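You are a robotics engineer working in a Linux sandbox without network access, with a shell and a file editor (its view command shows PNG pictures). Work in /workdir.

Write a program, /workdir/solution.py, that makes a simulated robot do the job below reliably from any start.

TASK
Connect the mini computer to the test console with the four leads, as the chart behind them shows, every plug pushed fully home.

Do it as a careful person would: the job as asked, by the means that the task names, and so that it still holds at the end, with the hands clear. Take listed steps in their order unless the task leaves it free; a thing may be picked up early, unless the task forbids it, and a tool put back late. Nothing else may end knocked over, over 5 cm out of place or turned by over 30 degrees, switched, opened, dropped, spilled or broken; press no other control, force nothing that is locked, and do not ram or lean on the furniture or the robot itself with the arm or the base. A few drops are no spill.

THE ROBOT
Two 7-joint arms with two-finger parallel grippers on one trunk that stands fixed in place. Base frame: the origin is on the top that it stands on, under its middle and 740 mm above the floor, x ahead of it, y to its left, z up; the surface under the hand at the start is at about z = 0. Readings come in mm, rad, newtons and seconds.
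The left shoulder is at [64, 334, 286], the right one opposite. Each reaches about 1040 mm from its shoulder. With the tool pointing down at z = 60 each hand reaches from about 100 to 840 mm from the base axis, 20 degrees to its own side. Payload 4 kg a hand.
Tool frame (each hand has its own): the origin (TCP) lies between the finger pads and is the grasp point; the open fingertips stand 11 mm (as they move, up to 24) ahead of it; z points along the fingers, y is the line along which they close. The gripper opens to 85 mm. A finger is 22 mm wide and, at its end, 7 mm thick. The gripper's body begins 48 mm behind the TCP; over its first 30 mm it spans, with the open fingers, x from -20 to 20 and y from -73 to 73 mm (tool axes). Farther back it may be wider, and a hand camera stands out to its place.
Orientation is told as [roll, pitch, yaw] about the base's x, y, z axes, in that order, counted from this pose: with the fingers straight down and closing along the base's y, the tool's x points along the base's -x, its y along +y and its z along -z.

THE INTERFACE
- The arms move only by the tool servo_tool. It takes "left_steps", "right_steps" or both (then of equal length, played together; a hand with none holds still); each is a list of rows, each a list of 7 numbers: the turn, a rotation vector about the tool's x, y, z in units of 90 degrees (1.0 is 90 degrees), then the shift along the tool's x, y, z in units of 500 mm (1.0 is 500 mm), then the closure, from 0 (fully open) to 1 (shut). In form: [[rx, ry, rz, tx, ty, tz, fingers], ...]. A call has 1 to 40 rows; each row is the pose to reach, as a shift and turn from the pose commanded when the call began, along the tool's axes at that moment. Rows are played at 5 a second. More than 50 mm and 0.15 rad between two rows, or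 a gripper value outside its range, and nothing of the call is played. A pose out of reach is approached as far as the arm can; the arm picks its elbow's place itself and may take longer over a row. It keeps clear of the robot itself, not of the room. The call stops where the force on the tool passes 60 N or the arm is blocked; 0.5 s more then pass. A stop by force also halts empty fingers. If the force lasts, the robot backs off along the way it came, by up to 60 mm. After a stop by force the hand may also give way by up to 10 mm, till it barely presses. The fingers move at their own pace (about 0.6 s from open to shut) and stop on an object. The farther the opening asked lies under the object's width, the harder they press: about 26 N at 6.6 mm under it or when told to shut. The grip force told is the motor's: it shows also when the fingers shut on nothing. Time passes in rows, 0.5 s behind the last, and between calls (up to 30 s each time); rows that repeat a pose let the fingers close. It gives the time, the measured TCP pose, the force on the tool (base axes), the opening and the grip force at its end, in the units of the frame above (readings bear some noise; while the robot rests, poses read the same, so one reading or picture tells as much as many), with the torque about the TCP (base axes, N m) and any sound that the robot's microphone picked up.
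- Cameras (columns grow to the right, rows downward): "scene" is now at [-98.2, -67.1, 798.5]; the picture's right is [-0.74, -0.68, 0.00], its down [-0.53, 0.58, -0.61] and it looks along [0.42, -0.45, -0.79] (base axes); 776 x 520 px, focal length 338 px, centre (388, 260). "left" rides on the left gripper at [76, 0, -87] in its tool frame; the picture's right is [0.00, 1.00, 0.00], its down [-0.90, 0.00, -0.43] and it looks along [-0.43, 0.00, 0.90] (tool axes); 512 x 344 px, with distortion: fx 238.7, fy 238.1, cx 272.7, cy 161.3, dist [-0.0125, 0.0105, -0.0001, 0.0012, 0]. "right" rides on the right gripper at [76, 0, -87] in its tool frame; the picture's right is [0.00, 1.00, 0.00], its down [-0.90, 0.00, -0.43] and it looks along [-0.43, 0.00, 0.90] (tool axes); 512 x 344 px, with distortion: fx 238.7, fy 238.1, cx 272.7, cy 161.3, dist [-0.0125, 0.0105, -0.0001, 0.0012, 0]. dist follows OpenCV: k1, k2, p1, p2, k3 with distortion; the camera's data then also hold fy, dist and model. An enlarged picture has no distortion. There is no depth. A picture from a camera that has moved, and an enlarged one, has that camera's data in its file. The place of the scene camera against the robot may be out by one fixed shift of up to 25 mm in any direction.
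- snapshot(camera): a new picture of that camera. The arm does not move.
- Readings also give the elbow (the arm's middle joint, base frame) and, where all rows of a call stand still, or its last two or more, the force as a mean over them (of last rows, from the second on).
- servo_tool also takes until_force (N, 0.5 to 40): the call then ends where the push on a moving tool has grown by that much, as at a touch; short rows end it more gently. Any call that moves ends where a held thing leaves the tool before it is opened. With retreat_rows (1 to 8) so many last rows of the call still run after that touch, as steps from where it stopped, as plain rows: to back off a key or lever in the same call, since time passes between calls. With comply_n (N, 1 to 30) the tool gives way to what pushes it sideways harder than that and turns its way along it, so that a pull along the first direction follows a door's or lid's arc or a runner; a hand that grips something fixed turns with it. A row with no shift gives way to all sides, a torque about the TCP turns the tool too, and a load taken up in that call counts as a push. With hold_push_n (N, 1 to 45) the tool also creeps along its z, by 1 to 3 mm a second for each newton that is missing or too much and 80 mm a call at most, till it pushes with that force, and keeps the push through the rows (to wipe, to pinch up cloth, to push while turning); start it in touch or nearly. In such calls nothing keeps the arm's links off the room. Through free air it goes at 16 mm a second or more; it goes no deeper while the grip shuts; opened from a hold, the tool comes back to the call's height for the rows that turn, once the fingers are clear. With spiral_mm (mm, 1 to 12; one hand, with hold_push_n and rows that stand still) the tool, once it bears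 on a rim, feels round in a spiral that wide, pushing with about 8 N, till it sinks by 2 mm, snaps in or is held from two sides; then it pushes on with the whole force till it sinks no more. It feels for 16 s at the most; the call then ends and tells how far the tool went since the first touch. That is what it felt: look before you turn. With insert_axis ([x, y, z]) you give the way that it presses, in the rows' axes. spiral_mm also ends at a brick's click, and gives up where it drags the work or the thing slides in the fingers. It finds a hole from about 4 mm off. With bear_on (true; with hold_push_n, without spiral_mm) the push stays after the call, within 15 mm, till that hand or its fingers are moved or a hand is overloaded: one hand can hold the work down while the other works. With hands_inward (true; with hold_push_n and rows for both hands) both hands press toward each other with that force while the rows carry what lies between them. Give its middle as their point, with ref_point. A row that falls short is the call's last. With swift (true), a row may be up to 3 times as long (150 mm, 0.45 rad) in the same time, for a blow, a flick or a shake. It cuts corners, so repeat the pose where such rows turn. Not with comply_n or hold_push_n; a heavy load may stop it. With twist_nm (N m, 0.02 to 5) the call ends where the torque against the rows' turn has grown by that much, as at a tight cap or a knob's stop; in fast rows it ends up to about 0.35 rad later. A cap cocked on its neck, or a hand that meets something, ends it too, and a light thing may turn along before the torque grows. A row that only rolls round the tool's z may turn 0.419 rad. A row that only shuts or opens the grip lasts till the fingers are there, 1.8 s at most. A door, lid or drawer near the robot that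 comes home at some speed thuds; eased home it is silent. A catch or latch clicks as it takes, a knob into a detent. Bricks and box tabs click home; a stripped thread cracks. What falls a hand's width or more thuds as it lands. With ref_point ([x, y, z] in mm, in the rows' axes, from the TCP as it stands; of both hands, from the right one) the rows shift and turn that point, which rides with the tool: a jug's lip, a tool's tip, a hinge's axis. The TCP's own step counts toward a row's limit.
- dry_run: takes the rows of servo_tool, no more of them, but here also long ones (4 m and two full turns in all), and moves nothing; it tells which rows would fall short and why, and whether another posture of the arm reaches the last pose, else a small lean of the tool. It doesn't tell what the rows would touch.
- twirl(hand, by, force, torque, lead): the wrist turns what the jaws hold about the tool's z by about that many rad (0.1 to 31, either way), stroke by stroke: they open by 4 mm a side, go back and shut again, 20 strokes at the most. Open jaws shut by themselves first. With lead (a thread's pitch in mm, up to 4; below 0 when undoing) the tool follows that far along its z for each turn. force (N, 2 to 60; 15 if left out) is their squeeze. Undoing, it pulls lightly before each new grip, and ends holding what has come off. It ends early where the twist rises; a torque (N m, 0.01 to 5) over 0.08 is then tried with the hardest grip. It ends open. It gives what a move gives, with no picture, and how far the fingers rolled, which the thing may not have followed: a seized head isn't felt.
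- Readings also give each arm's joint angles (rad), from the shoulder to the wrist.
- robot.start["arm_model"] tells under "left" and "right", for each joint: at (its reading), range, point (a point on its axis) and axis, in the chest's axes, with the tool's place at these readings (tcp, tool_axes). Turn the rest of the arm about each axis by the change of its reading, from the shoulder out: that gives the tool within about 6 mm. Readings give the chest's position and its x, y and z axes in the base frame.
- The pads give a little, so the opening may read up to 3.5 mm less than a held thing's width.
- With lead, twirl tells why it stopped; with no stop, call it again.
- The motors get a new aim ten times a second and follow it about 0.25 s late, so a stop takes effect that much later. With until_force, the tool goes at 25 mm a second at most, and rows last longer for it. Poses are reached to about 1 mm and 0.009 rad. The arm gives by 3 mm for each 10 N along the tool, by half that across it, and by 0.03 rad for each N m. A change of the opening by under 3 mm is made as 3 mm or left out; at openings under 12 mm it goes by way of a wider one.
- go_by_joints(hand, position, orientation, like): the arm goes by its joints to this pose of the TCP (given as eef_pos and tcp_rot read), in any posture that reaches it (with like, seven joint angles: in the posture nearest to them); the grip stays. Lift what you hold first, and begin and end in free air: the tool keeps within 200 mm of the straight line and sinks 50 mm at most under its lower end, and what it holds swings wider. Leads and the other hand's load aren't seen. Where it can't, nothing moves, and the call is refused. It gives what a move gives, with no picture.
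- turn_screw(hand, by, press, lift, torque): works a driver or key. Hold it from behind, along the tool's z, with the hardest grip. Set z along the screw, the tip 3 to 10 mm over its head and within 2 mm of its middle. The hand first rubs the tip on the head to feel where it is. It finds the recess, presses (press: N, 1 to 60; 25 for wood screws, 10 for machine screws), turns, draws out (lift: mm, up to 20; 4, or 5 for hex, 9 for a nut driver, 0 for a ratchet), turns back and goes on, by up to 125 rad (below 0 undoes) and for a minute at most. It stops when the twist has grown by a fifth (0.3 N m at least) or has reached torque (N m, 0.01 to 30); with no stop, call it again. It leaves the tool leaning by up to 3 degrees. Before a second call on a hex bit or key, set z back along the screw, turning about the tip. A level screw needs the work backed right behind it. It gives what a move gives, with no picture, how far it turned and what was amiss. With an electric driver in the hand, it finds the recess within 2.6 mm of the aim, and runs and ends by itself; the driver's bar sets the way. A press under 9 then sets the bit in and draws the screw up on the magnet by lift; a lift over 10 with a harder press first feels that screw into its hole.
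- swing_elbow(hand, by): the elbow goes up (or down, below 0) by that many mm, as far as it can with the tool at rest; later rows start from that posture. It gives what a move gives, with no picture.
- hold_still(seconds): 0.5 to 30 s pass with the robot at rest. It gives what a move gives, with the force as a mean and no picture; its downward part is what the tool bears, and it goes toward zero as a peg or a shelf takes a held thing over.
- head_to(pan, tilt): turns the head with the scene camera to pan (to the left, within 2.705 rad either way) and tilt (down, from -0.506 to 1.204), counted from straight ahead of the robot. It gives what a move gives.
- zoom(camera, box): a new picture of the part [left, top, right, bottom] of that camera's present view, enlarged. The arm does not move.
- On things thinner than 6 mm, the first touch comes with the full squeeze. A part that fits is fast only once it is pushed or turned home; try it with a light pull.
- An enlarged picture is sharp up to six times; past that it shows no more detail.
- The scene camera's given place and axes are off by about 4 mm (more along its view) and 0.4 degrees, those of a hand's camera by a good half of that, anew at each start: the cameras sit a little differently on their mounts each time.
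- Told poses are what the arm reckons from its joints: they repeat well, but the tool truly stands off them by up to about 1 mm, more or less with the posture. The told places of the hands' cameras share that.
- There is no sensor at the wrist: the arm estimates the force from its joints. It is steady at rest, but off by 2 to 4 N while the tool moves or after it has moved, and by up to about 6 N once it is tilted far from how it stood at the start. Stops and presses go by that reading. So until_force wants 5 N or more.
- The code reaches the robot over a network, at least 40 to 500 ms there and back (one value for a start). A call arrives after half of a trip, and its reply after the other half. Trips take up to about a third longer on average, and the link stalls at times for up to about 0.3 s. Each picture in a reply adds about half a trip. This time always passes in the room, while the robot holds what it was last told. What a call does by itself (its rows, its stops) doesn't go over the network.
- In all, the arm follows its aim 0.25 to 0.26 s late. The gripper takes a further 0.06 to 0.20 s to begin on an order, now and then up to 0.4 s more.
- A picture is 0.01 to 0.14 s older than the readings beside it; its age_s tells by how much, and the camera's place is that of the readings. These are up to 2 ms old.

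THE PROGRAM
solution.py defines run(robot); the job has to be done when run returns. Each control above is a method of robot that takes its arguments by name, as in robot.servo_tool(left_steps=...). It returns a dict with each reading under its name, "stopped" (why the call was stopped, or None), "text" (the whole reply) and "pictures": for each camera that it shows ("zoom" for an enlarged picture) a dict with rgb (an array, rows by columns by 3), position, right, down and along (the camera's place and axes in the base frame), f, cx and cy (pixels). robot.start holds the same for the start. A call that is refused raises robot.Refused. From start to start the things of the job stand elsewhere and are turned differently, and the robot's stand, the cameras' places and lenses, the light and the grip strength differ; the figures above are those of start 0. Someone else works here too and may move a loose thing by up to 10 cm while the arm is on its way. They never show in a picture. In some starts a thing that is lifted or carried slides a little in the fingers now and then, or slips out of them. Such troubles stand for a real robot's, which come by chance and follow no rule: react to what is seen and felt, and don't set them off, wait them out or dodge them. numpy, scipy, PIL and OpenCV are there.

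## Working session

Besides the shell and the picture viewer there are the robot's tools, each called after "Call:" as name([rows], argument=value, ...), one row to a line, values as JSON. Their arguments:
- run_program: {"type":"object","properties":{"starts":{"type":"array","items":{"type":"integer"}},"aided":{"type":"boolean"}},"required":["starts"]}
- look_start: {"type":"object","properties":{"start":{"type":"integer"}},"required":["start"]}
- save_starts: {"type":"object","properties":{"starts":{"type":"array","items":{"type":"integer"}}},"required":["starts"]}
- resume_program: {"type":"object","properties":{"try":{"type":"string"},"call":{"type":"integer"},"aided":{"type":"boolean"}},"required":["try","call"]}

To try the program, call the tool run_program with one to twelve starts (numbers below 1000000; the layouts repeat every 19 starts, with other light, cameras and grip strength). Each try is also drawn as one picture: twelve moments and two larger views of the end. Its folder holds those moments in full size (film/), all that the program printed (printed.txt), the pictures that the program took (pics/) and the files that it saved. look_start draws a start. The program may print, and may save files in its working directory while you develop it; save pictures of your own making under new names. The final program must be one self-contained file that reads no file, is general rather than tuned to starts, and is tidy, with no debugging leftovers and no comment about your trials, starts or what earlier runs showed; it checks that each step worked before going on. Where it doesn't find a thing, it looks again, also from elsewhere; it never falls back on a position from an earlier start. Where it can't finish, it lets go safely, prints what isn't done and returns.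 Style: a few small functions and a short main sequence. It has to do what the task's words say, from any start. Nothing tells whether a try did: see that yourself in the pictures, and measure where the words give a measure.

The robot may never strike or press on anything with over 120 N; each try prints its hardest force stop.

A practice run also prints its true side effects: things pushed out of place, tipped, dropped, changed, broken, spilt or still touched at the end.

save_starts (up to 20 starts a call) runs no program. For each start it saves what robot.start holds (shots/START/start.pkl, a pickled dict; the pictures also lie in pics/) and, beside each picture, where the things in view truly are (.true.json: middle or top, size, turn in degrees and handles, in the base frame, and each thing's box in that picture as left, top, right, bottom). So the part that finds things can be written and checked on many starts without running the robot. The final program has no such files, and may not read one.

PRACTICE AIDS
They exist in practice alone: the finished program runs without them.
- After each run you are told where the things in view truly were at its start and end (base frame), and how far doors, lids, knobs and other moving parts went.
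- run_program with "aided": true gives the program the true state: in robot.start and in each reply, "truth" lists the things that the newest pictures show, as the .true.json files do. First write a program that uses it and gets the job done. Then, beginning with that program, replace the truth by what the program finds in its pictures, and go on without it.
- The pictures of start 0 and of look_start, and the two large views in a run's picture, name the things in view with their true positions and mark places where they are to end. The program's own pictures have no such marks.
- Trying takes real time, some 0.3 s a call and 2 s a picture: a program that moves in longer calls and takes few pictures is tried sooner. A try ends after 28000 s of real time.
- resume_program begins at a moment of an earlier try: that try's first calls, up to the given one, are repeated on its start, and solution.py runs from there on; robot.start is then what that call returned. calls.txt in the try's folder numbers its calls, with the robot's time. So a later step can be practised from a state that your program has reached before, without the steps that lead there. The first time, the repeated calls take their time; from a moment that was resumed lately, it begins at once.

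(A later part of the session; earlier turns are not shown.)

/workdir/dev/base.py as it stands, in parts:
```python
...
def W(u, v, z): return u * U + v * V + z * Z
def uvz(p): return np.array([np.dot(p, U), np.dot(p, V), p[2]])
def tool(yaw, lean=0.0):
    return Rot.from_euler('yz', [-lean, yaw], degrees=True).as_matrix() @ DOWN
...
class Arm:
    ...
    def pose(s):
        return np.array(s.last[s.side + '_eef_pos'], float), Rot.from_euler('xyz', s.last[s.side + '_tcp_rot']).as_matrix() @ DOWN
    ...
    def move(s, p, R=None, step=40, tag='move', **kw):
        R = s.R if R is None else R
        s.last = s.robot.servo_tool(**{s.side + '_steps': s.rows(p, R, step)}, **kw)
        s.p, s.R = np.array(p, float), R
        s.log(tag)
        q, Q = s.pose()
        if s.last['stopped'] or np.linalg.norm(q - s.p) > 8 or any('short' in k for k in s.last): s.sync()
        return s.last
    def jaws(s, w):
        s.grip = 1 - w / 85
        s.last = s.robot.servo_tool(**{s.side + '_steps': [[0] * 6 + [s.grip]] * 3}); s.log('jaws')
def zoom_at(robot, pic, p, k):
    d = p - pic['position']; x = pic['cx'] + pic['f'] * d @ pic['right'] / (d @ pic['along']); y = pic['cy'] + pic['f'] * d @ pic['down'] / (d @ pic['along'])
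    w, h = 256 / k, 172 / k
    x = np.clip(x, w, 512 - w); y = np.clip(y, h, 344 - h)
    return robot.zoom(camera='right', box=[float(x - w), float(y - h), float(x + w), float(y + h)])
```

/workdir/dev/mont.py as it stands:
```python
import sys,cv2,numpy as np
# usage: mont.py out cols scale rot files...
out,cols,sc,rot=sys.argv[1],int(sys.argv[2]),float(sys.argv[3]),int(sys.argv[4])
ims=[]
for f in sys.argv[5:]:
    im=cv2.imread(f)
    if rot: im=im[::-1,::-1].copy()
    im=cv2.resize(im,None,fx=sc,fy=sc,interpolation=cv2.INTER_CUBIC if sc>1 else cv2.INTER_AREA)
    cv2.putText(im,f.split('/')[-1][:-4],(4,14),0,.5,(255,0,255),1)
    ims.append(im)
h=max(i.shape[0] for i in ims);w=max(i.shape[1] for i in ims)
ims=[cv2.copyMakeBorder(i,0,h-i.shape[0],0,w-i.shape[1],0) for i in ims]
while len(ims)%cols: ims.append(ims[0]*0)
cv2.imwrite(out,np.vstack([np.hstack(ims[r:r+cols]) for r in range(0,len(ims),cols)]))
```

Call:
run_program(starts=[1], aided=true)

```text
start 1: the program ran to its end; ended at 69 s after 68 calls; force stops 0; side effects: none; picture: runs/006_start1/film.png
truly, at the start (base frame, mm): black power lead middle [378.0, -514.0, 3.0]; black plug middle [250.0, -392.0, 6.0], turned 45.0 degrees; black plug middle [500.0, -642.0, 6.0], turned -135.0 degrees; red video lead middle [313.0, -596.0, 3.0]; red plug middle [434.0, -725.0, 6.0], turned -136.0 degrees; white usb lead middle [428.0, -468.0, 3.0]; white plug middle [314.0, -333.0, 5.0], turned 39.0 degrees; white plug middle [536.0, -608.0, 5.0], turned -141.0 degrees; blue network lead middle [352.0, -541.0, 3.0]; blue plug middle [225.0, -416.0, 6.0], turned 44.0 degrees; blue plug middle [474.0, -671.0, 6.0], turned -136.0 degrees; teal staff t-shirt middle [421.0,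 -51.0, 56.0], its own corners (two of the hem, then the upper outer ends) [[339.0, -96.0, 6.0], [386.0, -75.0, 5.0], [394.0, -162.0, 19.0], [407.0, -134.0, 5.0]], the middle of its top edge [445.0, -23.0, 100.0], 10% lying open; white washing tub middle [421.0, -50.0, 40.0], turned -45.0 degrees; mini computer middle [448.0, -314.0, 30.0], turned -45.0 degrees; test console middle [598.0, -464.0, 56.0], turned -45.0 degrees
truly, at the end (base frame, mm): black power lead middle [378.0, -514.0, 3.0]; black plug middle [250.0, -392.0, 6.0], turned 45.0 degrees; black plug middle [500.0, -642.0, 6.0], turned -135.0 degrees; red video lead middle [313.0, -596.0, 3.0]; red plug middle [187.0, -473.0, 6.0], turned 44.0 degrees; red plug middle [434.0, -725.0, 6.0], turned -136.0 degrees; white usb lead middle [425.0, -526.0, 12.0]; white plug middle [333.0, -387.0, 5.0], turned 17.0 degrees; white plug middle [567.0, -544.0, 35.0], turned -47.0 degrees; blue network lead middle [352.0, -541.0, 3.0]; blue plug middle [225.0, -416.0, 6.0], turned 44.0 degrees; blue plug middle [474.0, -671.0, 6.0], turned -136.0 degrees; test console middle [598.0, -464.0, 56.0], turned -45.0 degrees; teal staff t-shirt middle [421.0, -51.0, 56.0], its own corners (two of the hem, then the upper outer ends) [[339.0, -96.0, 6.0], [386.0, -75.0, 5.0], [394.0, -162.0, 19.0], [407.0, -134.0, 5.0]], the middle of its top edge [445.0, -23.0, 100.0], 10% lying open; mini computer middle [448.0, -314.0, 30.0], turned -45.0 degrees; white washing tub middle [421.0, -50.0, 40.0], turned -45.0 degrees
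-0.72  0.88 -1.25]  
push t 55.6 p [785.88  -0.85  59.5 ] err [-0.25 -2.11  0.1 ] [-0.5  -0.    0.21] F [-0.   -5.94 -1.6 ] op 16.0 31.3 q [-0.34  0.81  0.39  1.57 -0.71  0.88 -1.26]  
push t 56.8 p [785.74   0.57  59.8 ] err [-0.39 -3.19  0.4 ] [-0.73 -0.    0.09] F [ 0.   -7.78 -1.7 ] op 16.0 31.5 q [-0.33  0.81  0.39  1.57 -0.71  0.88 -1.27]  
push t 57.9 p [785.81   0.92  59.8 ] err [-0.32 -5.34  0.4 ] [-0.79 -0.    0.03] F [-0.35 -9.26 -1.5 ] op 16.0 32.3 q [-0.33  0.81  0.39  1.57 -0.71  0.88 -1.27]  
push t 59.0 p [785.81   1.2   59.9 ] err [-0.32 -7.55  0.5 ] [-1.02  0.   -0.14] F [ -0.64 -11.81  -0.7 ] op 16.0 31.6 q [-0.33  0.81  0.4   1.57 -0.71  0.88 -1.28]  
push t 60.1 p [785.88   2.4   59.8 ] err [-0.25 -8.85  0.4 ] [-1.08  0.11 -0.11] F [ -0.14 -13.29  -1.2 ] op 16.0 31.5 q [-0.32  0.82  0.4   1.57 -0.7   0.89 -1.28]  
push t 61.1 p [785.81   2.9   59.4 ] err [-0.07 -2.01 -0.4 ] [-0.39 -0.11 -0.34] F [ -3.25 -16.4    0.4 ] op 16.0 31.4 q [-0.33  0.81  0.39  1.57 -0.72  0.88 -1.27]  
[{'name': 'white plug', 'centre': [333.0, -387.0, 5.0], 'size': [16.0, 9.0, 37.0], 'yaw': 17.0, 'tilt': 90, 'foot_top_z': [0.0, 9.0]}, {'name': 'white plug', 'centre': [567.0, -544.0, 36.0], 'size': [16.0, 9.0, 37.0], 'yaw': -45.0, 'tilt': 89, 'foot_top_z': [31.0, 41.0]}, {'name': 'test console', 'centre': [598.0, -464.0, 56.0], 'size': [188.0, 130.0, 112.0], 'yaw': -45.0, 'tilt': 0, 'foot_top_z': [0.0, 112.0]}, {'name': 'mini computer', 'centre': [448.0, -314.0, 30.0], 'size': [188.0, 130.0, 60.0], 'yaw': -45.0, 'tilt': 0, 'foot_top_z': [0.0, 60.0]}]
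jaws t 63.6 p [785.81   2.76  59.4 ] err [-0.07 -2.15 -0.4 ] [-0.39 -0.11 -0.34] F [ 0.78 -2.05  1.4 ] op 24.8 0.1 q [-0.33  0.81  0.39  1.57 -0.72  0.88 -1.27]  
move t 65.0 p [785.81   0.49  90.1 ] err [-0.07  7.59  0.3 ] [ 0.47 -0.28  0.13] F [ 0.07 -0.35 -0.3 ] op 24.8 0.0 q [-0.34  0.76  0.4   1.56 -0.69  0.94 -1.28]  
[{'name': 'white plug', 'centre': [333.0, -387.0, 5.0], 'size': [16.0, 9.0, 37.0], 'yaw': 17.0, 'tilt': 90, 'foot_top_z': [0.0, 9.0]}, {'name': 'white plug', 'centre': [567.0, -544.0, 35.0], 'size': [16.0, 9.0, 37.0], 'yaw': -47.0, 'tilt': 94, 'foot_top_z': [29.0, 41.0]}]
move t 67.4 p [785.1  -50.84 189.4 ] err [-0.78  6.25 -0.4 ] [ 0.7  -0.17  0.05] F [ 0.64 -0.78  0.2 ] op 84.8 0.2 q [-0.4   0.62  0.47  1.48 -0.59  1.17 -1.31]  
move t 69.1 p [ 638.52 -125.58  297.6 ] err [-0.44  4.38 -2.4 ] [ 1.03 -0.4  -0.08] F [ 1.63 -1.34  0.7 ] op 84.8 0.1 q [-0.11  0.16  0.61  1.74 -0.12  1.26 -1.61]
```

```bash
cd /workdir; cut -c1-260 runs/006_start1/printed.txt | head -48; Z=($(ls runs/006_start1/pics/*zoom.png)); R=($(ls runs/006_start1/pics/*right.png)); python3 dev/mont.py pics/a.png 4 0.9 1 ${R[@]:2:4} ${Z[@]:0:4} ${R[@]:6:2} ${Z[@]:4:2} ${R[@]:8:1}  ${R[@]:12:1} ${Z[@]:9:2}
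```

```text
move t 2.0 p [ 639.01 -130.6   299.8 ] err [ 0.06 -0.64 -0.2 ] [ 0.    0.   -0.02] F [-0.14  0.14  2.3 ] op 85.2 0.1 q [-0.15  0.17  0.56  1.72 -0.09  1.28 -1.62]  
[{'name': 'white plug', 'centre': [314.0, -333.0, 5.0], 'size': [16.0, 9.0, 37.0], 'yaw': 39.0, 'tilt': 90, 'foot_top_z': [0.0, 9.0]}, {'name': 'white plug', 'centre': [536.0, -608.0, 5.0], 'size': [16.0, 9.0, 37.0], 'yaw': -141.0, 'tilt': 90, 'foot_top_z': [0
move t 5.3 p [464.57 -14.14 124.4 ] err [-0.39  0.08 -0.6 ] [0.   0.   0.09] F [ 0.07 -2.9   2.8 ] op 30.4 0.0 q [ 0.1   0.21  0.16  2.36 -0.06  0.58 -0.78]  
move t 6.5 p [465.35 -14.64  49.8 ] err [ 0.39 -0.42 -0.2 ] [ 0.13  0.1  -0.08] F [ 0.49 -0.78  1.6 ] op 30.4 0.0 q [ 0.02  0.45  0.09  2.45 -0.16  0.25 -0.68]  
move t 8.6 p [465.06 -13.93  37.9 ] err [ 0.11  0.29 12.9 ] [ 0.24  0.09 -0.08] F [-0.21 -2.47  1.6 ] op 30.4 0.1 q [ 0.01  0.49  0.06  2.46 -0.18  0.19 -0.67] stopped in row 5 (right hand): the force on the tool changed by as much as was asked; the commanded 
jaws t 10.8 p [465.13 -13.86  37.9 ] err [0.07 0.07 0.  ] [-0.01 -0.11  0.  ] F [-0.28 -2.26  1.3 ] op 0.0 25.7 q [ 0.01  0.49  0.07  2.46 -0.18  0.19 -0.67]  
held [-26.14   0.55  33.4 ]
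move t 12.7 p [464.78 -14.64  75.6 ] err [-0.18 -0.42  0.6 ] [-0.11  0.01 -0.08] F [-1.06 -0.07 -1.3 ] op 0.0 25.7 q [ 0.07  0.36  0.14  2.43 -0.13  0.36 -0.71]  
move t 15.8 p [574.1  -16.62  89.5 ] err [-0.41 -0.51  0.1 ] [-0.11  0.11 -0.02] F [0. 0. 0.] op 0.0 26.0 q [ 0.18  0.48  0.59  2.16 -0.46  0.62 -1.62]  
move t 17.1 p [574.31  -2.12  68.9 ] err [-0.19 -0.02 -0.5 ] [-0.23  0.11  0.21] F [ 0.42 -1.27  2.6 ] op 0.0 25.6 q [ 0.18  0.55  0.54  2.15 -0.51  0.58 -1.61]  
[{'name': 'white plug', 'centre': [314.0, -333.0, 5.0], 'size': [16.0, 9.0, 37.0], 'yaw': 39.0, 'tilt': 90, 'foot_top_z': [0.0, 9.0]}, {'name': 'white plug', 'centre': [536.0, -608.0, 5.0], 'size': [16.0, 9.0, 37.0], 'yaw': -141.0, 'tilt': 90, 'foot_top_z': [0
push t 18.7 p [573.96   0.35  69.1 ] err [-0.55 -0.04 -0.3 ] [-0.11  0.11  0.21] F [ 1.56 -1.7   2.3 ] op 0.0 26.1 q [ 0.18  0.55  0.55  2.15 -0.51  0.58 -1.62]  
push t 19.8 p [574.45   3.11  69.3 ] err [-0.05  0.21 -0.1 ] [-0.11 -0.    0.21] F [ 0.64 -1.2   0.9 ] op 0.0 25.7 q [ 0.19  0.55  0.55  2.14 -0.51  0.58 -1.62]  
push t 20.9 p [574.03   5.66  69.2 ] err [-0.48  0.26 -0.2 ] [-0.11 -0.    0.21] F [ 0.57 -2.55  1.7 ] op 0.0 25.9 q [ 0.2   0.55  0.55  2.14 -0.51  0.58 -1.63]  
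push t 21.9 p [574.67   7.85  69.2 ] err [ 0.16 -0.05 -0.2 ] [-0.11  0.11  0.21] F [-0.92 -2.47  1.4 ] op 0.0 26.0 q [ 0.2   0.55  0.55  2.13 -0.51  0.59 -1.64]  
push t 23.0 p [574.17  10.04  69.2 ] err [-0.33 -0.36 -0.2 ] [-0.11  0.11  0.21] F [ 0.57 -3.11  0.7 ] op 0.0 25.8 q [ 0.2   0.55  0.55  2.13 -0.51  0.59 -1.64]  
push t 24.1 p [574.52  12.8   69.  ] err [ 0.02 -0.1  -0.4 ] [-0.23  0.11  0.21] F [ 0.   -2.69 -0.1 ] op 0.0 26.0 q [ 0.21  0.56  0.55  2.13 -0.51  0.59 -1.65]  
push t 25.3 p [574.1   14.78  69.2 ] err [-0.41 -0.62 -0.2 ] [-0.11  0.11  0.21] F [ 0.92 -1.77  1.3 ] op 0.0 26.2 q [ 0.21  0.56  0.55  2.12 -0.51  0.59 -1.66]  
push t 26.4 p [573.68  17.75  69.1 ] err [-0.83 -0.15 -0.3 ] [-0.23  0.11  0.21] F [-0.21 -1.91 -0.9 ] op 0.0 25.7 q [ 0.22  0.56  0.55  2.12 -0.51  0.59 -1.66]  
push t 27.4 p [574.1   19.02  69.1 ] err [-0.41 -1.38 -0.3 ] [-0.23  0.11  0.09] F [ 0.07 -4.6   1.6 ] op 0.0 22.0 q [ 0.23  0.56  0.55  2.11 -0.51  0.6  -1.67]  
[{'name': 'white plug', 'centre': [314.0, -333.0, 5.0], 'size': [16.0, 9.0, 37.0], 'yaw': 39.0, 'tilt': 90, 'foot_top_z': [0.0, 9.0]}, {'name': 'white plug', 'centre': [536.0, -608.0, 5.0], 'size': [16.0, 9.0, 37.0], 'yaw': -141.0, 'tilt': 90, 'foot_top_z': [0
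jaws t 29.7 p [574.31  19.23  69.2 ] err [-0.19 -1.16 -0.2 ] [-0.29  0.17  0.09] F [ 0.07 -4.88  0.8 ] op 24.8 0.0 q [ 0.23  0.56  0.55  2.11 -0.51  0.6  -1.67]  
move t 31.2 p [573.46   8.34  99.2 ] err [-1.04 -0.05 -0.2 ] [-0.23  0.11  0.09] F [ 0.99 -1.13 -0.2 ] op 24.8 0.1 q [ 0.26  0.49  0.61  2.11 -0.44  0.68 -1.7 ]  
[{'name': 'white plug', 'centre': [314.0, -333.0, 5.0], 'size': [16.0, 9.0, 37.0], 'yaw': 39.0, 'tilt': 90, 'foot_top_z': [0.0, 9.0]}, {'name': 'white plug', 'centre': [536.0, -608.0, 5.0], 'size': [16.0, 9.0, 37.0], 'yaw': -141.0, 'tilt': 90, 'foot_top_z': [0
move t 33.1 p [573.96 -41.22 200.1 ] err [-0.55  0.38  0.7 ] [-0.11 -0.17  0.09] F [ 0.71 -1.41  1.1 ] op 85.2 0.0 q [ 0.32  0.23  0.77  2.04 -0.19  0.94 -1.8 ]  
move t 34.5 p [ 637.81 -129.54  301.  ] err [-1.15  0.42  1.  ] [-0.23 -0.11  0.09] F [-0.64 -0.49 -0.2 ] op 85.2 0.0 q [ 0.09  0.19  0.86  1.73 -0.15  1.29 -1.55]  
[{'name': 'white plug', 'centre': [314.0, -333.0, 5.0], 'size': [16.0, 9.0, 37.0], 'yaw': 39.0, 'tilt': 90, 'foot_top_z': [0.0, 9.0]}, {'name': 'white plug', 'centre': [536.0, -608.0, 5.0], 'size': [16.0, 9.0, 37.0], 'yaw': -141.0, 'tilt': 90, 'foot_top_z': [0
move t 38.3 p [795.85 -49.29 127.3 ] err [0.56 0.19 0.27] [-0.4  -0.14 -0.1 ] F [-0.78  0.21  2.1 ] op 29.6 0.1 q [ 0.17  0.78  1.03  1.75 -0.84  0.81 -2.85]  
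move t 39.4 p [795.   -49.57  53.2 ] err [-0.29 -0.09  1.17] [-0.42 -0.26  0.07] F [-0.99 -1.13  2.7 ] op 29.6 0.1 q [ 0.1   0.88  0.89  1.81 -1.    0.65 -2.73]  
move t 41.6 p [794.72 -49.85  27.3 ] err [-0.58 -0.37  0.27] [-0.4  -0.14  0.07] F [ 1.2  -0.64  1.8 ] op 29.6 0.2 q [ 0.07  0.92  0.84  1.82 -1.06  0.6  -2.68]  
jaws t 43.8 p [794.65 -49.5   27.8 ] err [-0.65 -0.02  0.77] [-0.35 -0.15  0.09] F [ 0.99 -0.57  2.1 ] op 16.0 31.6 q [ 0.07  0.92  0.84  1.82 -1.06  0.6  -2.68]  
held [-25.6    0.17  31.09]
move t 45.8 p [794.93 -49.21  77.4 ] err [-0.36  0.26  0.37] [-0.35 -0.15  0.09] F [ 0.49 -1.63  0.3 ] op 16.0 31.9 q [ 0.12  0.84  0.94  1.79 -0.94  0.7  -2.77]  
move t 49.2 p [785.38 -22.84  79.7 ] err [-0.74 -0.1   0.3 ] [-0.1  -0.11 -0.22] F [ 0.42 -2.69  0.5 ] op 16.0 31.9 q [-0.37  0.77  0.4   1.58 -0.69  0.92 -1.24]  
move t 50.7 p [785.74  -8.63  59.2 ] err [-0.39  0.12 -0.2 ] [-0.1  -0.11 -0.22] F [ 0.49 -3.04  1.9 ] op 16.0 31.1 q [-0.36  0.81  0.39  1.58 -0.72  0.88 -1.24]  
[{'name': 'white plug', 'centre': [333.0, -387.0, 5.0], 'size': [16.0, 9.0, 37.0], 'yaw': 17.0, 'tilt': 90, 'foot_top_z': [0.0, 9.0]}, {'name': 'white plug', 'centre': [559.0, -553.0, 37.0], 'size': [16.0, 9.0, 37.0], 'yaw': -46.0, 'tilt': 90, 'foot_top_z': [3
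push t 52.3 p [785.17  -6.08  59.8 ] err [-0.96  0.16  0.4 ] [-0.1  -0.11 -0.22] F [-0.07 -2.62  0.8 ] op 16.0 32.1 q [-0.35  0.81  0.39  1.58 -0.72  0.88 -1.24]  
push t 53.4 p [785.74  -4.1   59.9 ] err [-0.39 -0.36  0.5 ] [-0.1  -0.11 -0.22] F [ 0.14 -2.97  1.  ] op 16.0 32.2 q [-0.35  0.81  0.39  1.58 -0.72  0.88 -1.25]  
push t 54.5 p [785.88  -1.84  59.4 ] err [-0.25 -0.6  -0.  ] [-0.16 -0.11 -0.22] F [ 0.64 -1.34 -1.1 ] op 16.0 31.6 q [-0.34  0.81  0.39  1.58 -0.72  0.88 -1.25]  
push t 55.6 p [785.88  -0.85  59.5 ] err [-0.25 -2.11  0.1 ] [-0.5  -0.    0.21] F [-0.   -5.94 -1.6 ] op 16.0 31.3 q [-0.34  0.81  0.39  1.57 -0.71  0.88 -1.26]  
push t 56.8 p [785.74   0.57  59.8 ] err [-0.39 -3.19  0.4 ] [-0.73 -0.    0.09] F [ 0.   -7.78 -1.7 ] op 16.0 31.5 q [-0.33  0.81  0.39  1.57 -0.71  0.88 -1.27]  
push t 57.9 p [785.81   0.92  59.8 ] err [-0.32 -5.34  0.4 ] [-0.79 -0.    0.03] F [-0.35 -9.26 -1.5 ] op 16.0 32.3 q [-0.33  0.81  0.39  1.57 -0.71  0.88 -1.27]  
push t 59.0 p [785.81   1.2   59.9 ] err [-0.32 -7.55  0.5 ] [-1.02  0.   -0.14] F [ -0.64 -11.81  -0.7 ] op 16.0 31.6 q [-0.33  0.81  0.4   1.57 -0.71  0.88 -1.28]  
push t 60.1 p [785.88   2.4   59.8 ] err [-0.25 -8.85  0.4 ] [-1.08  0.11 -0.11] F [ -0.14 -13.29  -1.2 ] op 16.0 31.5 q [-0.32  0.82  0.4   1.57 -0.7   0.89 -1.28]  
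push t 61.1 p [785.81   2.9   59.4 ] err [-0.07 -2.01 -0.4 ] [-0.39 -0.11 -0.34] F [ -3.25 -16.4    0.4 ] op 16.0 31.4 q [-0.33  0.81  0.39  1.57 -0.72  0.88 -1.27]  
[{'name': 'white plug', 'centre': [333.0, -387.0, 5.0], 'size': [16.0, 9.0, 37.0], 'yaw': 17.0, 'tilt': 90, 'foot_top_z': [0.0, 9.0]}, {'name': 'white plug', 'centre': [567.0, -544.0, 36.0], 'size': [16.0, 9.0, 37.0], 'yaw': -45.0, 'tilt': 89, 'foot_top_z': [3
jaws t 63.6 p [785.81   2.76  59.4 ] err [-0.07 -2.15 -0.4 ] [-0.39 -0.11 -0.34] F [ 0.78 -2.05  1.4 ] op 24.8 0.1 q [-0.33  0.81  0.39  1.57 -0.72  0.88 -1.27]  
move t 65.0 p [785.81   0.49  90.1 ] err [-0.07  7.59  0.3 ] [ 0.47 -0.28  0.13] F [ 0.07 -0.35 -0.3 ] op 24.8 0.0 q [-0.34  0.76  0.4   1.56 -0.69  0.94 -1.28]  
```

View /workdir/pics/a.png

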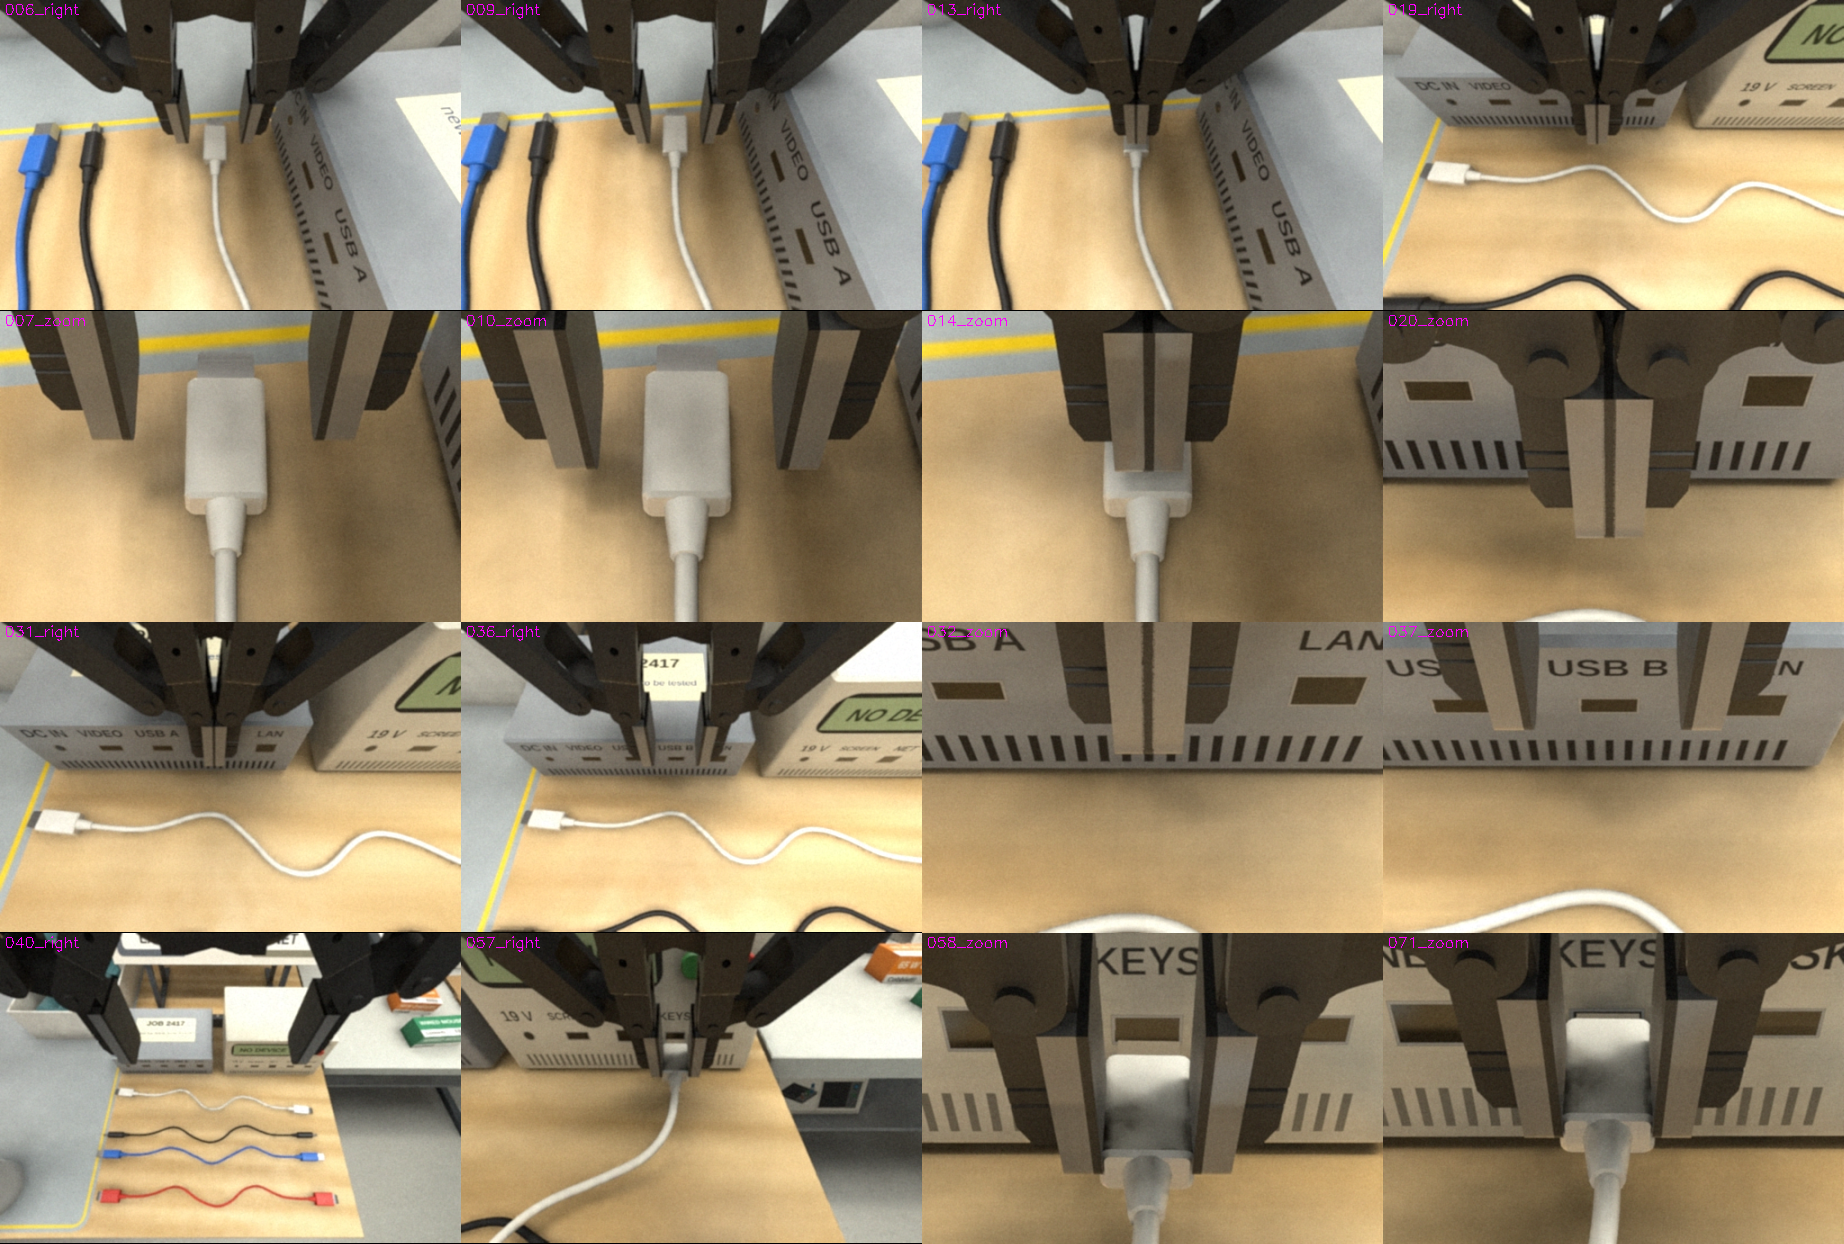

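```bash
cd /workdir; grep -o "stopped in row.*" runs/006_start1/printed.txt | head -2; sed -i 's/ or np.linalg.norm(q - s.p) > 8 or any/ or any/' dev/base.py
cat > dev/e4.py <<'EOF'
SIZE = {'white': (16, 9, 9), 'black': (11, 11, 10), 'red': (20, 11, 9), 'blue': (14, 12, 13)}
def look(robot, a, p):
    r = robot.snapshot(camera='right'); zoom_at(robot, r['pictures']['right'], p, 3.5)
    return r['truth']
def show(T, names): print('TRUE', [(t['name'], uvz(t['centre']), t['yaw'], t['tilt']) for t in T if t['name'] in names])
def run(robot):
    a = Arm(robot)
    face = uvz([413, -278.6, 0]) - [0, 65, 0]
    for col, far, su, lean in (('white', 0, 35, 10), ('white', 1, 212 + 35, 10), ('black', 1, 212 - 70, 10), ('blue', 0, 70, 26), ('blue', 1, 212, 10), ('red', 1, 212 - 35, 10)):
        w, h, nose = SIZE[col]
        a.move(W(face[0] + 100, face[1] - 180, 300), tool(45, 0))
        T = sorted([t for t in robot.snapshot(camera='right')['truth'] if t['name'] == col + ' plug'], key=lambda t: uvz(t['centre'])[0])
        show(T, [col + ' plug'])
        t = [t for t in T if t['centre'][2] < 20][0 if not far else -1]
        yaw = t['yaw'] + 90
        n = np.array([np.cos(np.radians(yaw)), np.sin(np.radians(yaw)), 0])
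        tip = np.array(t['centre']) + n * (28 + nose) / 2; tip[2] = h / 2
        R = tool(yaw, lean); th = np.radians(lean)
        pad = tip - n * (nose + 18); pad[2] = 1 + 11 * abs(np.sin(th))
        p = pad - 24 * R[:, 2]
        a.grip = 1 - (w + 12) / 85
        a.move(p + Z * 100, R)
        a.move(p + Z * 20, R); look(robot, a, pad)
        a.move(p, R, 5, until_force=8)
        if col == 'black':
            for k in range(3): a.move(a.p - Z * 1.5, tag='touch')
            a.move(p)
        a.jaws(0); look(robot, a, pad)
        q, Q = a.pose(); held = Q.T @ (tip - q); print('held', held)
        a.move(p + Z * 50, R, 15)
        R = tool(45, lean); s = W(face[0] + su, face[1], 36)
        a.move(s - R @ held - 30 * V + 20 * Z, R, 20)
        a.move(s - R @ held - 6 * V, R, 10); show(look(robot, a, s - 20 * V), [col + ' plug'])
        for k in range(14):
            a.move(a.p + (3 if k else 8) * V, R, 2, tag='push')
            print('   depth', round((a.pose()[0] + a.pose()[1] @ held - s) @ V, 1), 'of', nose)
            if abs(uvz(a.last['right_force'])[1]) > 30: break
        show(look(robot, a, s - 20 * V), (col + ' plug', 'mini computer', 'test console'))
        a.move(a.p - V * ((a.p - a.pose()[0]) @ V - 2), R, 4)
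        a.jaws(w + 9)
        a.move(a.p + Z * 30 - V * 5, R, 10); show(look(robot, a, s - 20 * V), [col + ' plug'])
        a.move(a.p + Z * 100 - V * 50, R)
        a.grip = 0
    a.move(W(face[0] + 100, face[1] - 180, 300), tool(45, 0)); robot.snapshot(camera='right')
EOF
cat dev/base.py dev/e4.py > solution.py
```

```text
stopped in row 5 (right hand): the force on the tool changed by as much as was asked; the commanded pose now lies on the row's line, as far along as the tool got {'stopped in row 5 (right hand)': "the force on the tool changed by as much as was asked; the commanded pose now lies on the row's line, as far along as the tool got"}
```

Call:
run_program(starts=[3], aided=true)

```text
start 3: the program ran to its end; ended at 250 s after 201 calls; force stops 0; side effects: none; picture: runs/007_start3/film.png
truly, at the start (base frame, mm): black power lead middle [343.0, -478.0, 3.0]; black plug middle [218.0, -353.0, 6.0], turned 44.0 degrees; black plug middle [462.0, -608.0, 6.0], turned -136.0 degrees; red video lead middle [270.0, -568.0, 3.0]; red plug middle [398.0, -690.0, 6.0], turned -132.0 degrees; white usb lead middle [387.0, -457.0, 3.0]; white plug middle [256.0, -339.0, 5.0], turned 47.0 degrees; white plug middle [513.0, -581.0, 5.0], turned -133.0 degrees; blue network lead middle [297.0, -523.0, 3.0]; blue plug middle [172.0, -396.0, 6.0], turned 43.0 degrees; blue plug middle [417.0, -655.0, 6.0], turned -137.0 degrees; teal staff t-shirt middle [385.0, -16.0, 56.0], its own corners (two of the hem, then the upper outer ends) [[304.0, -60.0, 6.0], [351.0, -39.0, 5.0], [359.0, -127.0, 19.0], [372.0, -99.0, 5.0]], the middle of its top edge [410.0, 13.0, 100.0], 10% lying open; white washing tub middle [385.0, -15.0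, 40.0], turned -45.0 degrees; test console middle [563.0, -429.0, 56.0], turned -45.0 degrees; mini computer middle [413.0, -279.0, 30.0], turned -45.0 degrees
truly, at the end (base frame, mm): black power lead middle [321.0, -472.0, 11.0]; black plug middle [229.0, -361.0, 6.0], turned 8.0 degrees; black plug middle [462.0, -431.0, 36.0], turned -45.0 degrees; red video lead middle [315.0, -498.0, 7.0]; red plug middle [147.0, -459.0, 6.0], turned 67.0 degrees; red plug middle [485.0, -474.0, 6.0], turned -65.0 degrees; white usb lead middle [402.0, -489.0, 20.0]; white plug middle [386.0, -356.0, 36.0], turned -45.0 degrees; white plug middle [536.0, -505.0, 36.0], turned -45.0 degrees; blue network lead middle [393.0, -498.0, 20.0]; blue plug middle [412.0, -379.0, 36.0], turned -45.0 degrees; blue plug middle [512.0, -479.0, 36.0], turned -45.0 degrees; teal staff t-shirt middle [385.0, -16.0, 56.0], its own corners (two of the hem, then the upper outer ends) [[304.0, -60.0, 6.0], [351.0, -39.0, 5.0], [359.0, -127.0, 19.0], [372.0, -99.0, 5.0]], the middle of its top edge [410.0, 13.0, 100.0], 10% lying open; test console middle [564.0, -428.0, 56.0], turned -45.0 degrees; white washing tub middle [385.0, -15.0, 40.0], turned -45.0 degrees; mini computer middle [413.0, -278.0, 30.0], turned -45.0 degrees
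33.9 q [-0.47  0.62 -0.01  1.97 -0.32  0.52 -1.63]  
TRUE [('red plug', array([663.27,   8.49,  37.  ]), -45.0, 90)]
push t 230.4 p [664.11  -0.57  56.9 ] err [-0.12 -1.63 -0.55] [-0.6  -0.11 -0.33] F [-0.78 -6.43 -0.6 ] op 20.1 33.4 q [-0.44  0.62  0.    1.96 -0.31  0.52 -1.65]  
   depth 0.1 of 9
push t 231.6 p [664.19  -0.49  57.1 ] err [-0.05 -4.56 -0.35] [-0.89 -0.11 -0.33] F [ -1.56 -12.59   1.1 ] op 20.1 33.6 q [-0.43  0.62  0.01  1.96 -0.31  0.53 -1.66]  
   depth 0.1 of 9
push t 232.8 p [664.47  -0.35  57.1 ] err [ 0.23 -7.42 -0.35] [-1.    0.11 -0.  ] F [ -2.33 -17.32   2.2 ] op 20.1 34.1 q [-0.43  0.62  0.01  1.95 -0.3   0.54 -1.66]  
   depth 0.2 of 9
push t 234.0 p [664.47  -0.21  57.2 ] err [  0.23 -10.27  -0.25] [-1.18  0.12 -0.18] F [ -1.91 -20.44   2.3 ] op 20.1 33.6 q [-0.43  0.62  0.01  1.95 -0.3   0.54 -1.67]  
   depth 0.3 of 9
push t 235.1 p [664.61  -0.21  57.2 ] err [  0.37 -13.27  -0.25] [-1.41  0.23 -0.27] F [ -2.62 -24.82   3.3 ] op 20.1 34.0 q [-0.42  0.62  0.02  1.95 -0.3   0.54 -1.67]  
   depth 0.2 of 9
push t 236.4 p [664.68  -0.    57.3 ] err [  0.44 -16.06  -0.15] [-1.69  0.4  -0.36] F [ -3.25 -29.7    4.3 ] op 20.1 33.5 q [-0.41  0.62  0.02  1.94 -0.29  0.55 -1.68]  
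   depth 0.3 of 9
push t 237.6 p [664.75   0.07  57.4 ] err [  0.51 -18.99  -0.05] [-1.98  0.29 -0.44] F [ -2.76 -34.86   5.  ] op 20.1 34.1 q [-0.4   0.62  0.03  1.94 -0.29  0.55 -1.69]  
   depth 0.2 of 9
TRUE [('red plug', array([664.68,  12.73,  36.  ]), -45.0, 88), ('test console', array([701.45,  96.17,  56.  ]), -45.0, 0), ('mini computer', array([488.61,  95.46,  30.  ]), -45.0, 0)]
move t 240.2 p [664.82  -0.28  57.  ] err [ 0.59 -2.35 -0.45] [-0.6  -0.    0.03] F [-1.2  -9.12 -0.5 ] op 20.1 34.2 q [-0.44  0.62  0.    1.96 -0.31  0.53 -1.64]  
jaws t 242.4 p [664.82  -0.28  56.9 ] err [ 0.59 -2.35 -0.55] [-0.6  -0.    0.03] F [-1.41 -0.57 -0.1 ] op 28.9 0.0 q [-0.44  0.62  0.    1.96 -0.31  0.53 -1.64]  
move t 244.0 p [663.83  -0.85  88.2 ] err [-0.4   2.08  0.75] [-0.09 -0.11 -0.04] F [-0.92 -0.92 -1.7 ] op 28.9 0.1 q [-0.43  0.55  0.02  1.94 -0.31  0.61 -1.66]  
TRUE [('red plug', array([678.12,   7.78,   6.  ]), -65.0, 90)]
move t 246.4 p [664.04 -51.12 188.  ] err [-0.19  1.81  0.55] [ 0.14 -0.23 -0.18] F [-0.49  0.78 -0.8 ] op 28.9 0.1 q [-0.51  0.35  0.08  1.86 -0.26  0.91 -1.62]  
move t 248.9 p [ 589.16 -147.79  300.6 ] err [0.13 2.18 0.6 ] [-0.11 -0.    0.03] F [-0.28  1.84  0.4 ] op 85.3 0.1 q [-0.49  0.04  0.16  1.84 -0.01  1.26 -1.7 ]
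```

```bash
cd /workdir; python3 - <<'EOF'
import re
for l in open('runs/007_start3/printed.txt'):
    l=l.rstrip()
    if l.startswith('push'): print(re.sub(r'.*err (\[.*?\]) (\[.*?\]) F (\[.*?\]) op (\S+ \S+) q \[.*?\]',r'\3\4',l)[:150],end='')
    elif l.startswith('   depth'): print(l[8:])
    elif l.startswith(('TRUE','held')): print(l.replace('array','')[:230])
    elif l.startswith('touch') or 'stopped' in l or 'short' in l or 'sound' in l or (l.startswith('jaws')): print(re.sub(r' q \[.*?\]','',l)[:200])
EOF
```

```text
TRUE [('white plug', ([420.73, -58.69,   5.  ]), 47.0, 90), ('white plug', ([773.57, -48.08,   5.  ]), -133.0, 90)]
jaws t 11.7 p [433.53 -58.76  26.1 ] err [ 0.14 -0.51 -0.45] [-0.28  0.02 -0.07] F [ 0.35 -0.49  0.4 ] op 16.0 34.1
held [-27.05  -0.59  26.72]
TRUE [('white plug', ([523.26,   5.66,  36.  ]), -44.0, 90), ('white plug', ([790.55, -36.77,   5.  ]), -112.0, 90)]
[-1.41 -4.53  0.4 ]16.0 34.1 1.1 of 9
[-0.99 -8.06  0.8 ]16.0 33.8 2.5 of 9
[ -0.35 -10.54   1.7 ]16.0 33.8 4.1 of 9
[ -0.49 -14.92   3.  ]16.0 33.9 5.0 of 9
[ -0.64 -12.8    1.8 ]16.0 34.0  {'heard': 'snap'} 9.5 of 9
[ -1.34 -17.18   3.3 ]16.0 34.2 9.5 of 9
[ -0.71 -24.18   4.8 ]16.0 34.6 10.3 of 9
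[ -0.64 -28.5    6.  ]16.0 33.9 10.3 of 9
[ -0.92 -34.01   7.3 ]16.0 33.7 10.4 of 9
TRUE [('white plug', ([523.97,  21.92,  36.  ]), -45.0, 89), ('white plug', ([790.55, -36.77,   5.  ]), -110.0, 90), ('mini computer', ([488.61,  95.46,  30.  ]), -45.0, 0), ('test console', ([701.45,  94.75,  56.  ]), -45.0, 0)]
jaws t 36.3 p [524.46   9.26  57.5 ] err [ 1.01 -2.49 -0.11] [-0.37 -0.11 -0.33] F [-1.91 -1.63 -1.2 ] op 24.8 0.0
TRUE [('white plug', ([523.97,  21.92,  36.  ]), -45.0, 90), ('white plug', ([790.55, -36.77,   5.  ]), -110.0, 90)]
TRUE [('white plug', ([523.97,  21.92,  36.  ]), -45.0, 90), ('white plug', ([790.55, -36.77,   5.  ]), -110.0, 90)]
jaws t 50.7 p [779.44 -41.51  27.  ] err [0.38 0.62 0.45] [-0.09  0.18  0.23] F [0.92 0.35 2.3 ] op 16.0 33.5
held [-26.29  -0.52  27.37]
TRUE [('white plug', ([523.97,  21.92,  36.  ]), -45.0, 90), ('white plug', ([735.39,   7.07,  36.  ]), -45.0, 90)]
[-0.28 -3.39  1.  ]16.0 33.5 0.4 of 9
[-0.35 -6.01  1.8 ]16.0 33.6 1.2 of 9
[-0.64 -8.27  2.5 ]16.0 34.0 2.8 of 9
[ -1.7 -11.6   3.2]16.0 33.8 3.4 of 9
[ -1.56 -14.42   3.3 ]16.0 33.5 4.1 of 9
[ -2.19 -12.52   2.6 ]16.0 33.6  {'heard': 'snap'} 8.5 of 9
[ -3.04 -16.48   3.7 ]16.0 34.2 8.4 of 9
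[ -4.6  -20.58   4.9 ]16.0 33.5 8.5 of 9
[ -6.22 -25.03   6.  ]16.0 33.9 8.5 of 9
[ -5.8  -29.42   6.1 ]16.0 33.1 8.6 of 9
[ -5.66 -30.41   7.2 ]16.0 33.8 9.6 of 9
TRUE [('white plug', ([523.97,  21.92,  36.  ]), -45.0, 90), ('white plug', ([736.81,  21.21,  36.  ]), -45.0, 89), ('test console', ([700.74,  95.46,  56.  ]), -45.0, 0), ('mini computer', ([488.61,  95.46,  30.  ]), -45.0, 0)]
jaws t 77.4 p [736.88   9.12  57.8 ] err [ 1.36 -2.64 -0.59] [-0.6  -0.28 -0.24] F [-0.42  0.28  0.7 ] op 24.8 0.1
TRUE [('white plug', ([523.97,  21.92,  36.  ]), -45.0, 90), ('white plug', ([736.81,  21.21,  36.  ]), -45.0, 90)]
TRUE [('black plug', ([422.14, -95.46,   6.  ]), 33.0, 90), ('black plug', ([ 774.28, -106.77,    6.  ]), -119.0, 90)]
touch t 92.9 p [ 761.98 -109.6    26.2 ] err [0.35 0.8  1.15] [-0.16 -0.07  0.09] F [-0.49  0.64  0.9 ] op 22.4 0.0
touch t 93.9 p [ 762.19 -109.39   25.8 ] err [0.57 1.01 2.25] [-0.09 -0.11  0.16] F [-0.99  0.57  4.1 ] op 22.8 0.1
touch t 94.9 p [ 762.26 -109.46   25.8 ] err [0.64 0.94 3.75] [-0.09 -0.11  0.16] F [-2.33  0.21  6.9 ] op 22.8 0.1
jaws t 97.8 p [ 762.12 -109.6    26.7 ] err [0.5  0.8  0.15] [-0.14 -0.13  0.09] F [-0.28  0.28  1.4 ] op 11.2 33.2
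held [-27.27  -0.62  26.38]
TRUE [('black plug', ([417.9 , -92.63,   6.  ]), 9.0, 90), ('black plug', ([630.03,   6.36,  37.  ]), -45.0, 90)]
[ 1.27 -4.1  -1.5 ]10.9 33.5 1.9 of 10
[ 2.4  -7.07 -0.3 ]10.9 34.0 3.2 of 10
[ 2.19 -9.55  0.1 ]10.9 33.6 4.6 of 10
[  0.78 -13.36   1.4 ]10.9 34.0 5.4 of 10
[  0.92 -11.38   1.6 ]10.9 33.4  {'heard': 'snap'} 10.1 of 10
[  0.28 -16.4    2.2 ]10.9 34.0 10.0 of 10
[ -0.35 -21.71   3.2 ]10.9 33.6 10.1 of 10
[  0.14 -25.31   3.9 ]10.9 33.5 11.1 of 10
[ -0.21 -30.19   5.2 ]10.9 33.7 11.1 of 10
TRUE [('black plug', ([417.19, -93.34,   6.  ]), 8.0, 90), ('black plug', ([631.45,  21.92,  36.  ]), -45.0, 89), ('test console', ([701.45,  96.17,  56.  ]), -45.0, 0), ('mini computer', ([488.61,  95.46,  30.  ]), -45.0, 0)]
jaws t 121.8 p [631.3   9.9  56.8] err [ 0.89 -2.28 -0.45] [-0.6   0.   -0.08] F [ 0.14 -1.27  0.  ] op 20.1 0.1
TRUE [('black plug', ([417.19, -93.34,   6.  ]), 8.0, 90), ('black plug', ([631.45,  21.92,  36.  ]), -45.0, 90)]
TRUE [('blue plug', ([ 400.22, -158.39,    6.  ]), 42.0, 90), ('blue plug', ([ 756.6 , -168.29,    6.  ]), -132.0, 90)]
jaws t 137.7 p [ 421.93 -158.04   27.1 ] err [ 0.72  1.45 -0.29] [ 0.    0.01 -0.11] F [-0.85  1.27  0.7 ] op 13.9 33.6
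held [-28.63   1.57  37.45]
TRUE [('blue plug', ([559.32,   4.95,  36.  ]), -45.0, 90), ('blue plug', ([ 770.04, -164.76,    6.  ]), -114.0, 90)]
[-4.03 -2.62  1.5 ]13.9 34.1 2.6 of 13
[-4.53 -5.66  1.8 ]13.9 33.5 4.6 of 13
[-4.74 -5.02  1.3 ]13.9 34.1 7.5 of 13
[-5.16 -8.7   2.4 ]13.9 33.5 8.3 of 13
[ -4.17 -12.37   2.9 ]13.9 33.7 9.3 of 13
[-3.89 -9.55  2.1 ]13.9 34.0  {'heard': 'snap'} 14.2 of 13
[ -4.53 -15.13   4.  ]13.9 34.1 14.2 of 13
[ -5.73 -20.72   5.5 ]13.9 34.4 14.3 of 13
[ -7.07 -26.73   7.1 ]13.9 33.8 14.4 of 13
[ -6.93 -32.67   7.9 ]13.9 33.4 14.5 of 13
TRUE [('blue plug', ([559.32,  23.33,  36.  ]), -45.0, 89), ('blue plug', ([ 772.16, -166.88,    6.  ]), -123.0, 90), ('mini computer', ([488.61,  95.46,  30.  ]), -45.0, 0), ('test console', ([701.45,  96.17,  56.  ]), -45.0, 0)]
jaws t 163.0 p [560.31   2.12  57.  ] err [-0.29 -2.71 -0.11] [-0.33  0.1  -0.14] F [-1.27  0.28  0.1 ] op 22.8 0.0
TRUE [('blue plug', ([559.32,  23.33,  36.  ]), -45.0, 90), ('blue plug', ([ 772.16, -166.88,    6.  ]), -123.0, 90)]
TRUE [('blue plug', ([559.32,  23.33,  36.  ]), -45.0, 90), ('blue plug', ([ 772.16, -166.88,    6.  ]), -123.0, 90)]
jaws t 177.9 p [ 759.22 -168.22   27.1 ] err [1.41 1.71 0.55] [-0.16 -0.06  0.2 ] F [-0.28 -0.42  1.6 ] op 13.9 33.5
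held [-29.25  -1.43  26.6 ]
TRUE [('blue plug', ([559.32,  23.33,  36.  ]), -45.0, 90), ('blue plug', ([699.33,   4.95,  36.  ]), -45.0, 90)]
[ 0.49 -2.05 -1.2 ]13.9 34.0 2.8 of 13
[ 1.06 -4.88 -0.7 ]13.9 33.7 4.0 of 13
[ 0.28 -4.81 -0.7 ]13.9 34.3 7.5 of 13
[-0.35 -8.41  0.4 ]13.9 33.6 8.1 of 13
[  0.21 -11.38   0.6 ]13.9 33.6 8.8 of 13
[ -0.92 -14.78   1.8 ]13.9 34.1 9.8 of 13
[ -1.06 -11.81   0.9 ]13.9 34.0  {'heard': 'snap'} 13.9 of 13
[ -2.47 -17.61   2.6 ]13.9 33.6 13.9 of 13
[ -3.25 -20.79   3.4 ]13.9 33.7 13.9 of 13
[ -2.97 -25.74   4.2 ]13.9 34.0 14.0 of 13
[ -3.96 -30.41   5.2 ]13.9 33.8 14.0 of 13
TRUE [('blue plug', ([559.32,  23.33,  36.  ]), -45.0, 90), ('blue plug', ([700.74,  23.33,  36.  ]), -45.0, 89), ('test console', ([701.45,  96.17,  56.  ]), -45.0, 0), ('mini computer', ([488.61,  95.46,  30.  ]), -45.0, 0)]
jaws t 204.3 p [701.38  10.68  56.9 ] err [ 1.77 -2.49 -0.22] [-0.37  0.   -0.19] F [-1.56 -0.42 -0.3 ] op 22.8 0.0
TRUE [('blue plug', ([559.32,  23.33,  36.  ]), -45.0, 90), ('blue plug', ([700.74,  23.33,  36.  ]), -45.0, 90)]
TRUE [('red plug', ([ 417.19, -222.03,    6.  ]), 48.0, 90), ('red plug', ([ 769.33, -206.48,    6.  ]), -132.0, 90)]
jaws t 220.4 p [ 756.75 -205.2    26.9 ] err [0.06 1.94 0.35] [-0.28 -0.1  -0.05] F [0.64 0.35 1.  ] op 20.1 33.6
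held [-26.78  -1.8   26.51]
TRUE [('red plug', ([663.27,   8.49,  37.  ]), -45.0, 90)]
[-0.78 -6.43 -0.6 ]20.1 33.4 0.1 of 9
[ -1.56 -12.59   1.1 ]20.1 33.6 0.1 of 9
[ -2.33 -17.32   2.2 ]20.1 34.1 0.2 of 9
[ -1.91 -20.44   2.3 ]20.1 33.6 0.3 of 9
[ -2.62 -24.82   3.3 ]20.1 34.0 0.2 of 9
[ -3.25 -29.7    4.3 ]20.1 33.5 0.3 of 9
[ -2.76 -34.86   5.  ]20.1 34.1 0.2 of 9
TRUE [('red plug', ([664.68,  12.73,  36.  ]), -45.0, 88), ('test console', ([701.45,  96.17,  56.  ]), -45.0, 0), ('mini computer', ([488.61,  95.46,  30.  ]), -45.0, 0)]
jaws t 242.4 p [664.82  -0.28  56.9 ] err [ 0.59 -2.35 -0.55] [-0.6  -0.    0.03] F [-1.41 -0.57 -0.1 ] op 28.9 0.0
TRUE [('red plug', ([678.12,   7.78,   6.  ]), -65.0, 90)]
```

```bash
cd /workdir; Z=($(ls runs/007_start3/pics/*zoom.png)); R=($(ls runs/007_start3/pics/*right.png)); echo ${#R[@]} ${#Z[@]}; python3 dev/mont.py pics/a.png 3 1.2 1 ${R[7]} ${R[13]} ${R[19]} ${R[25]} ${R[31]} ${R[37]};  python3 dev/mont.py pics/b.png 4 0.85 1 ${Z[11]} ${Z[12]} ${Z[13]} ${Z[14]} ${Z[16]} ${Z[17]} ${Z[18]} ${Z[19]} ${Z[26]} ${Z[27]} ${Z[28]} ${Z[29]}
```

```text
38 30
```

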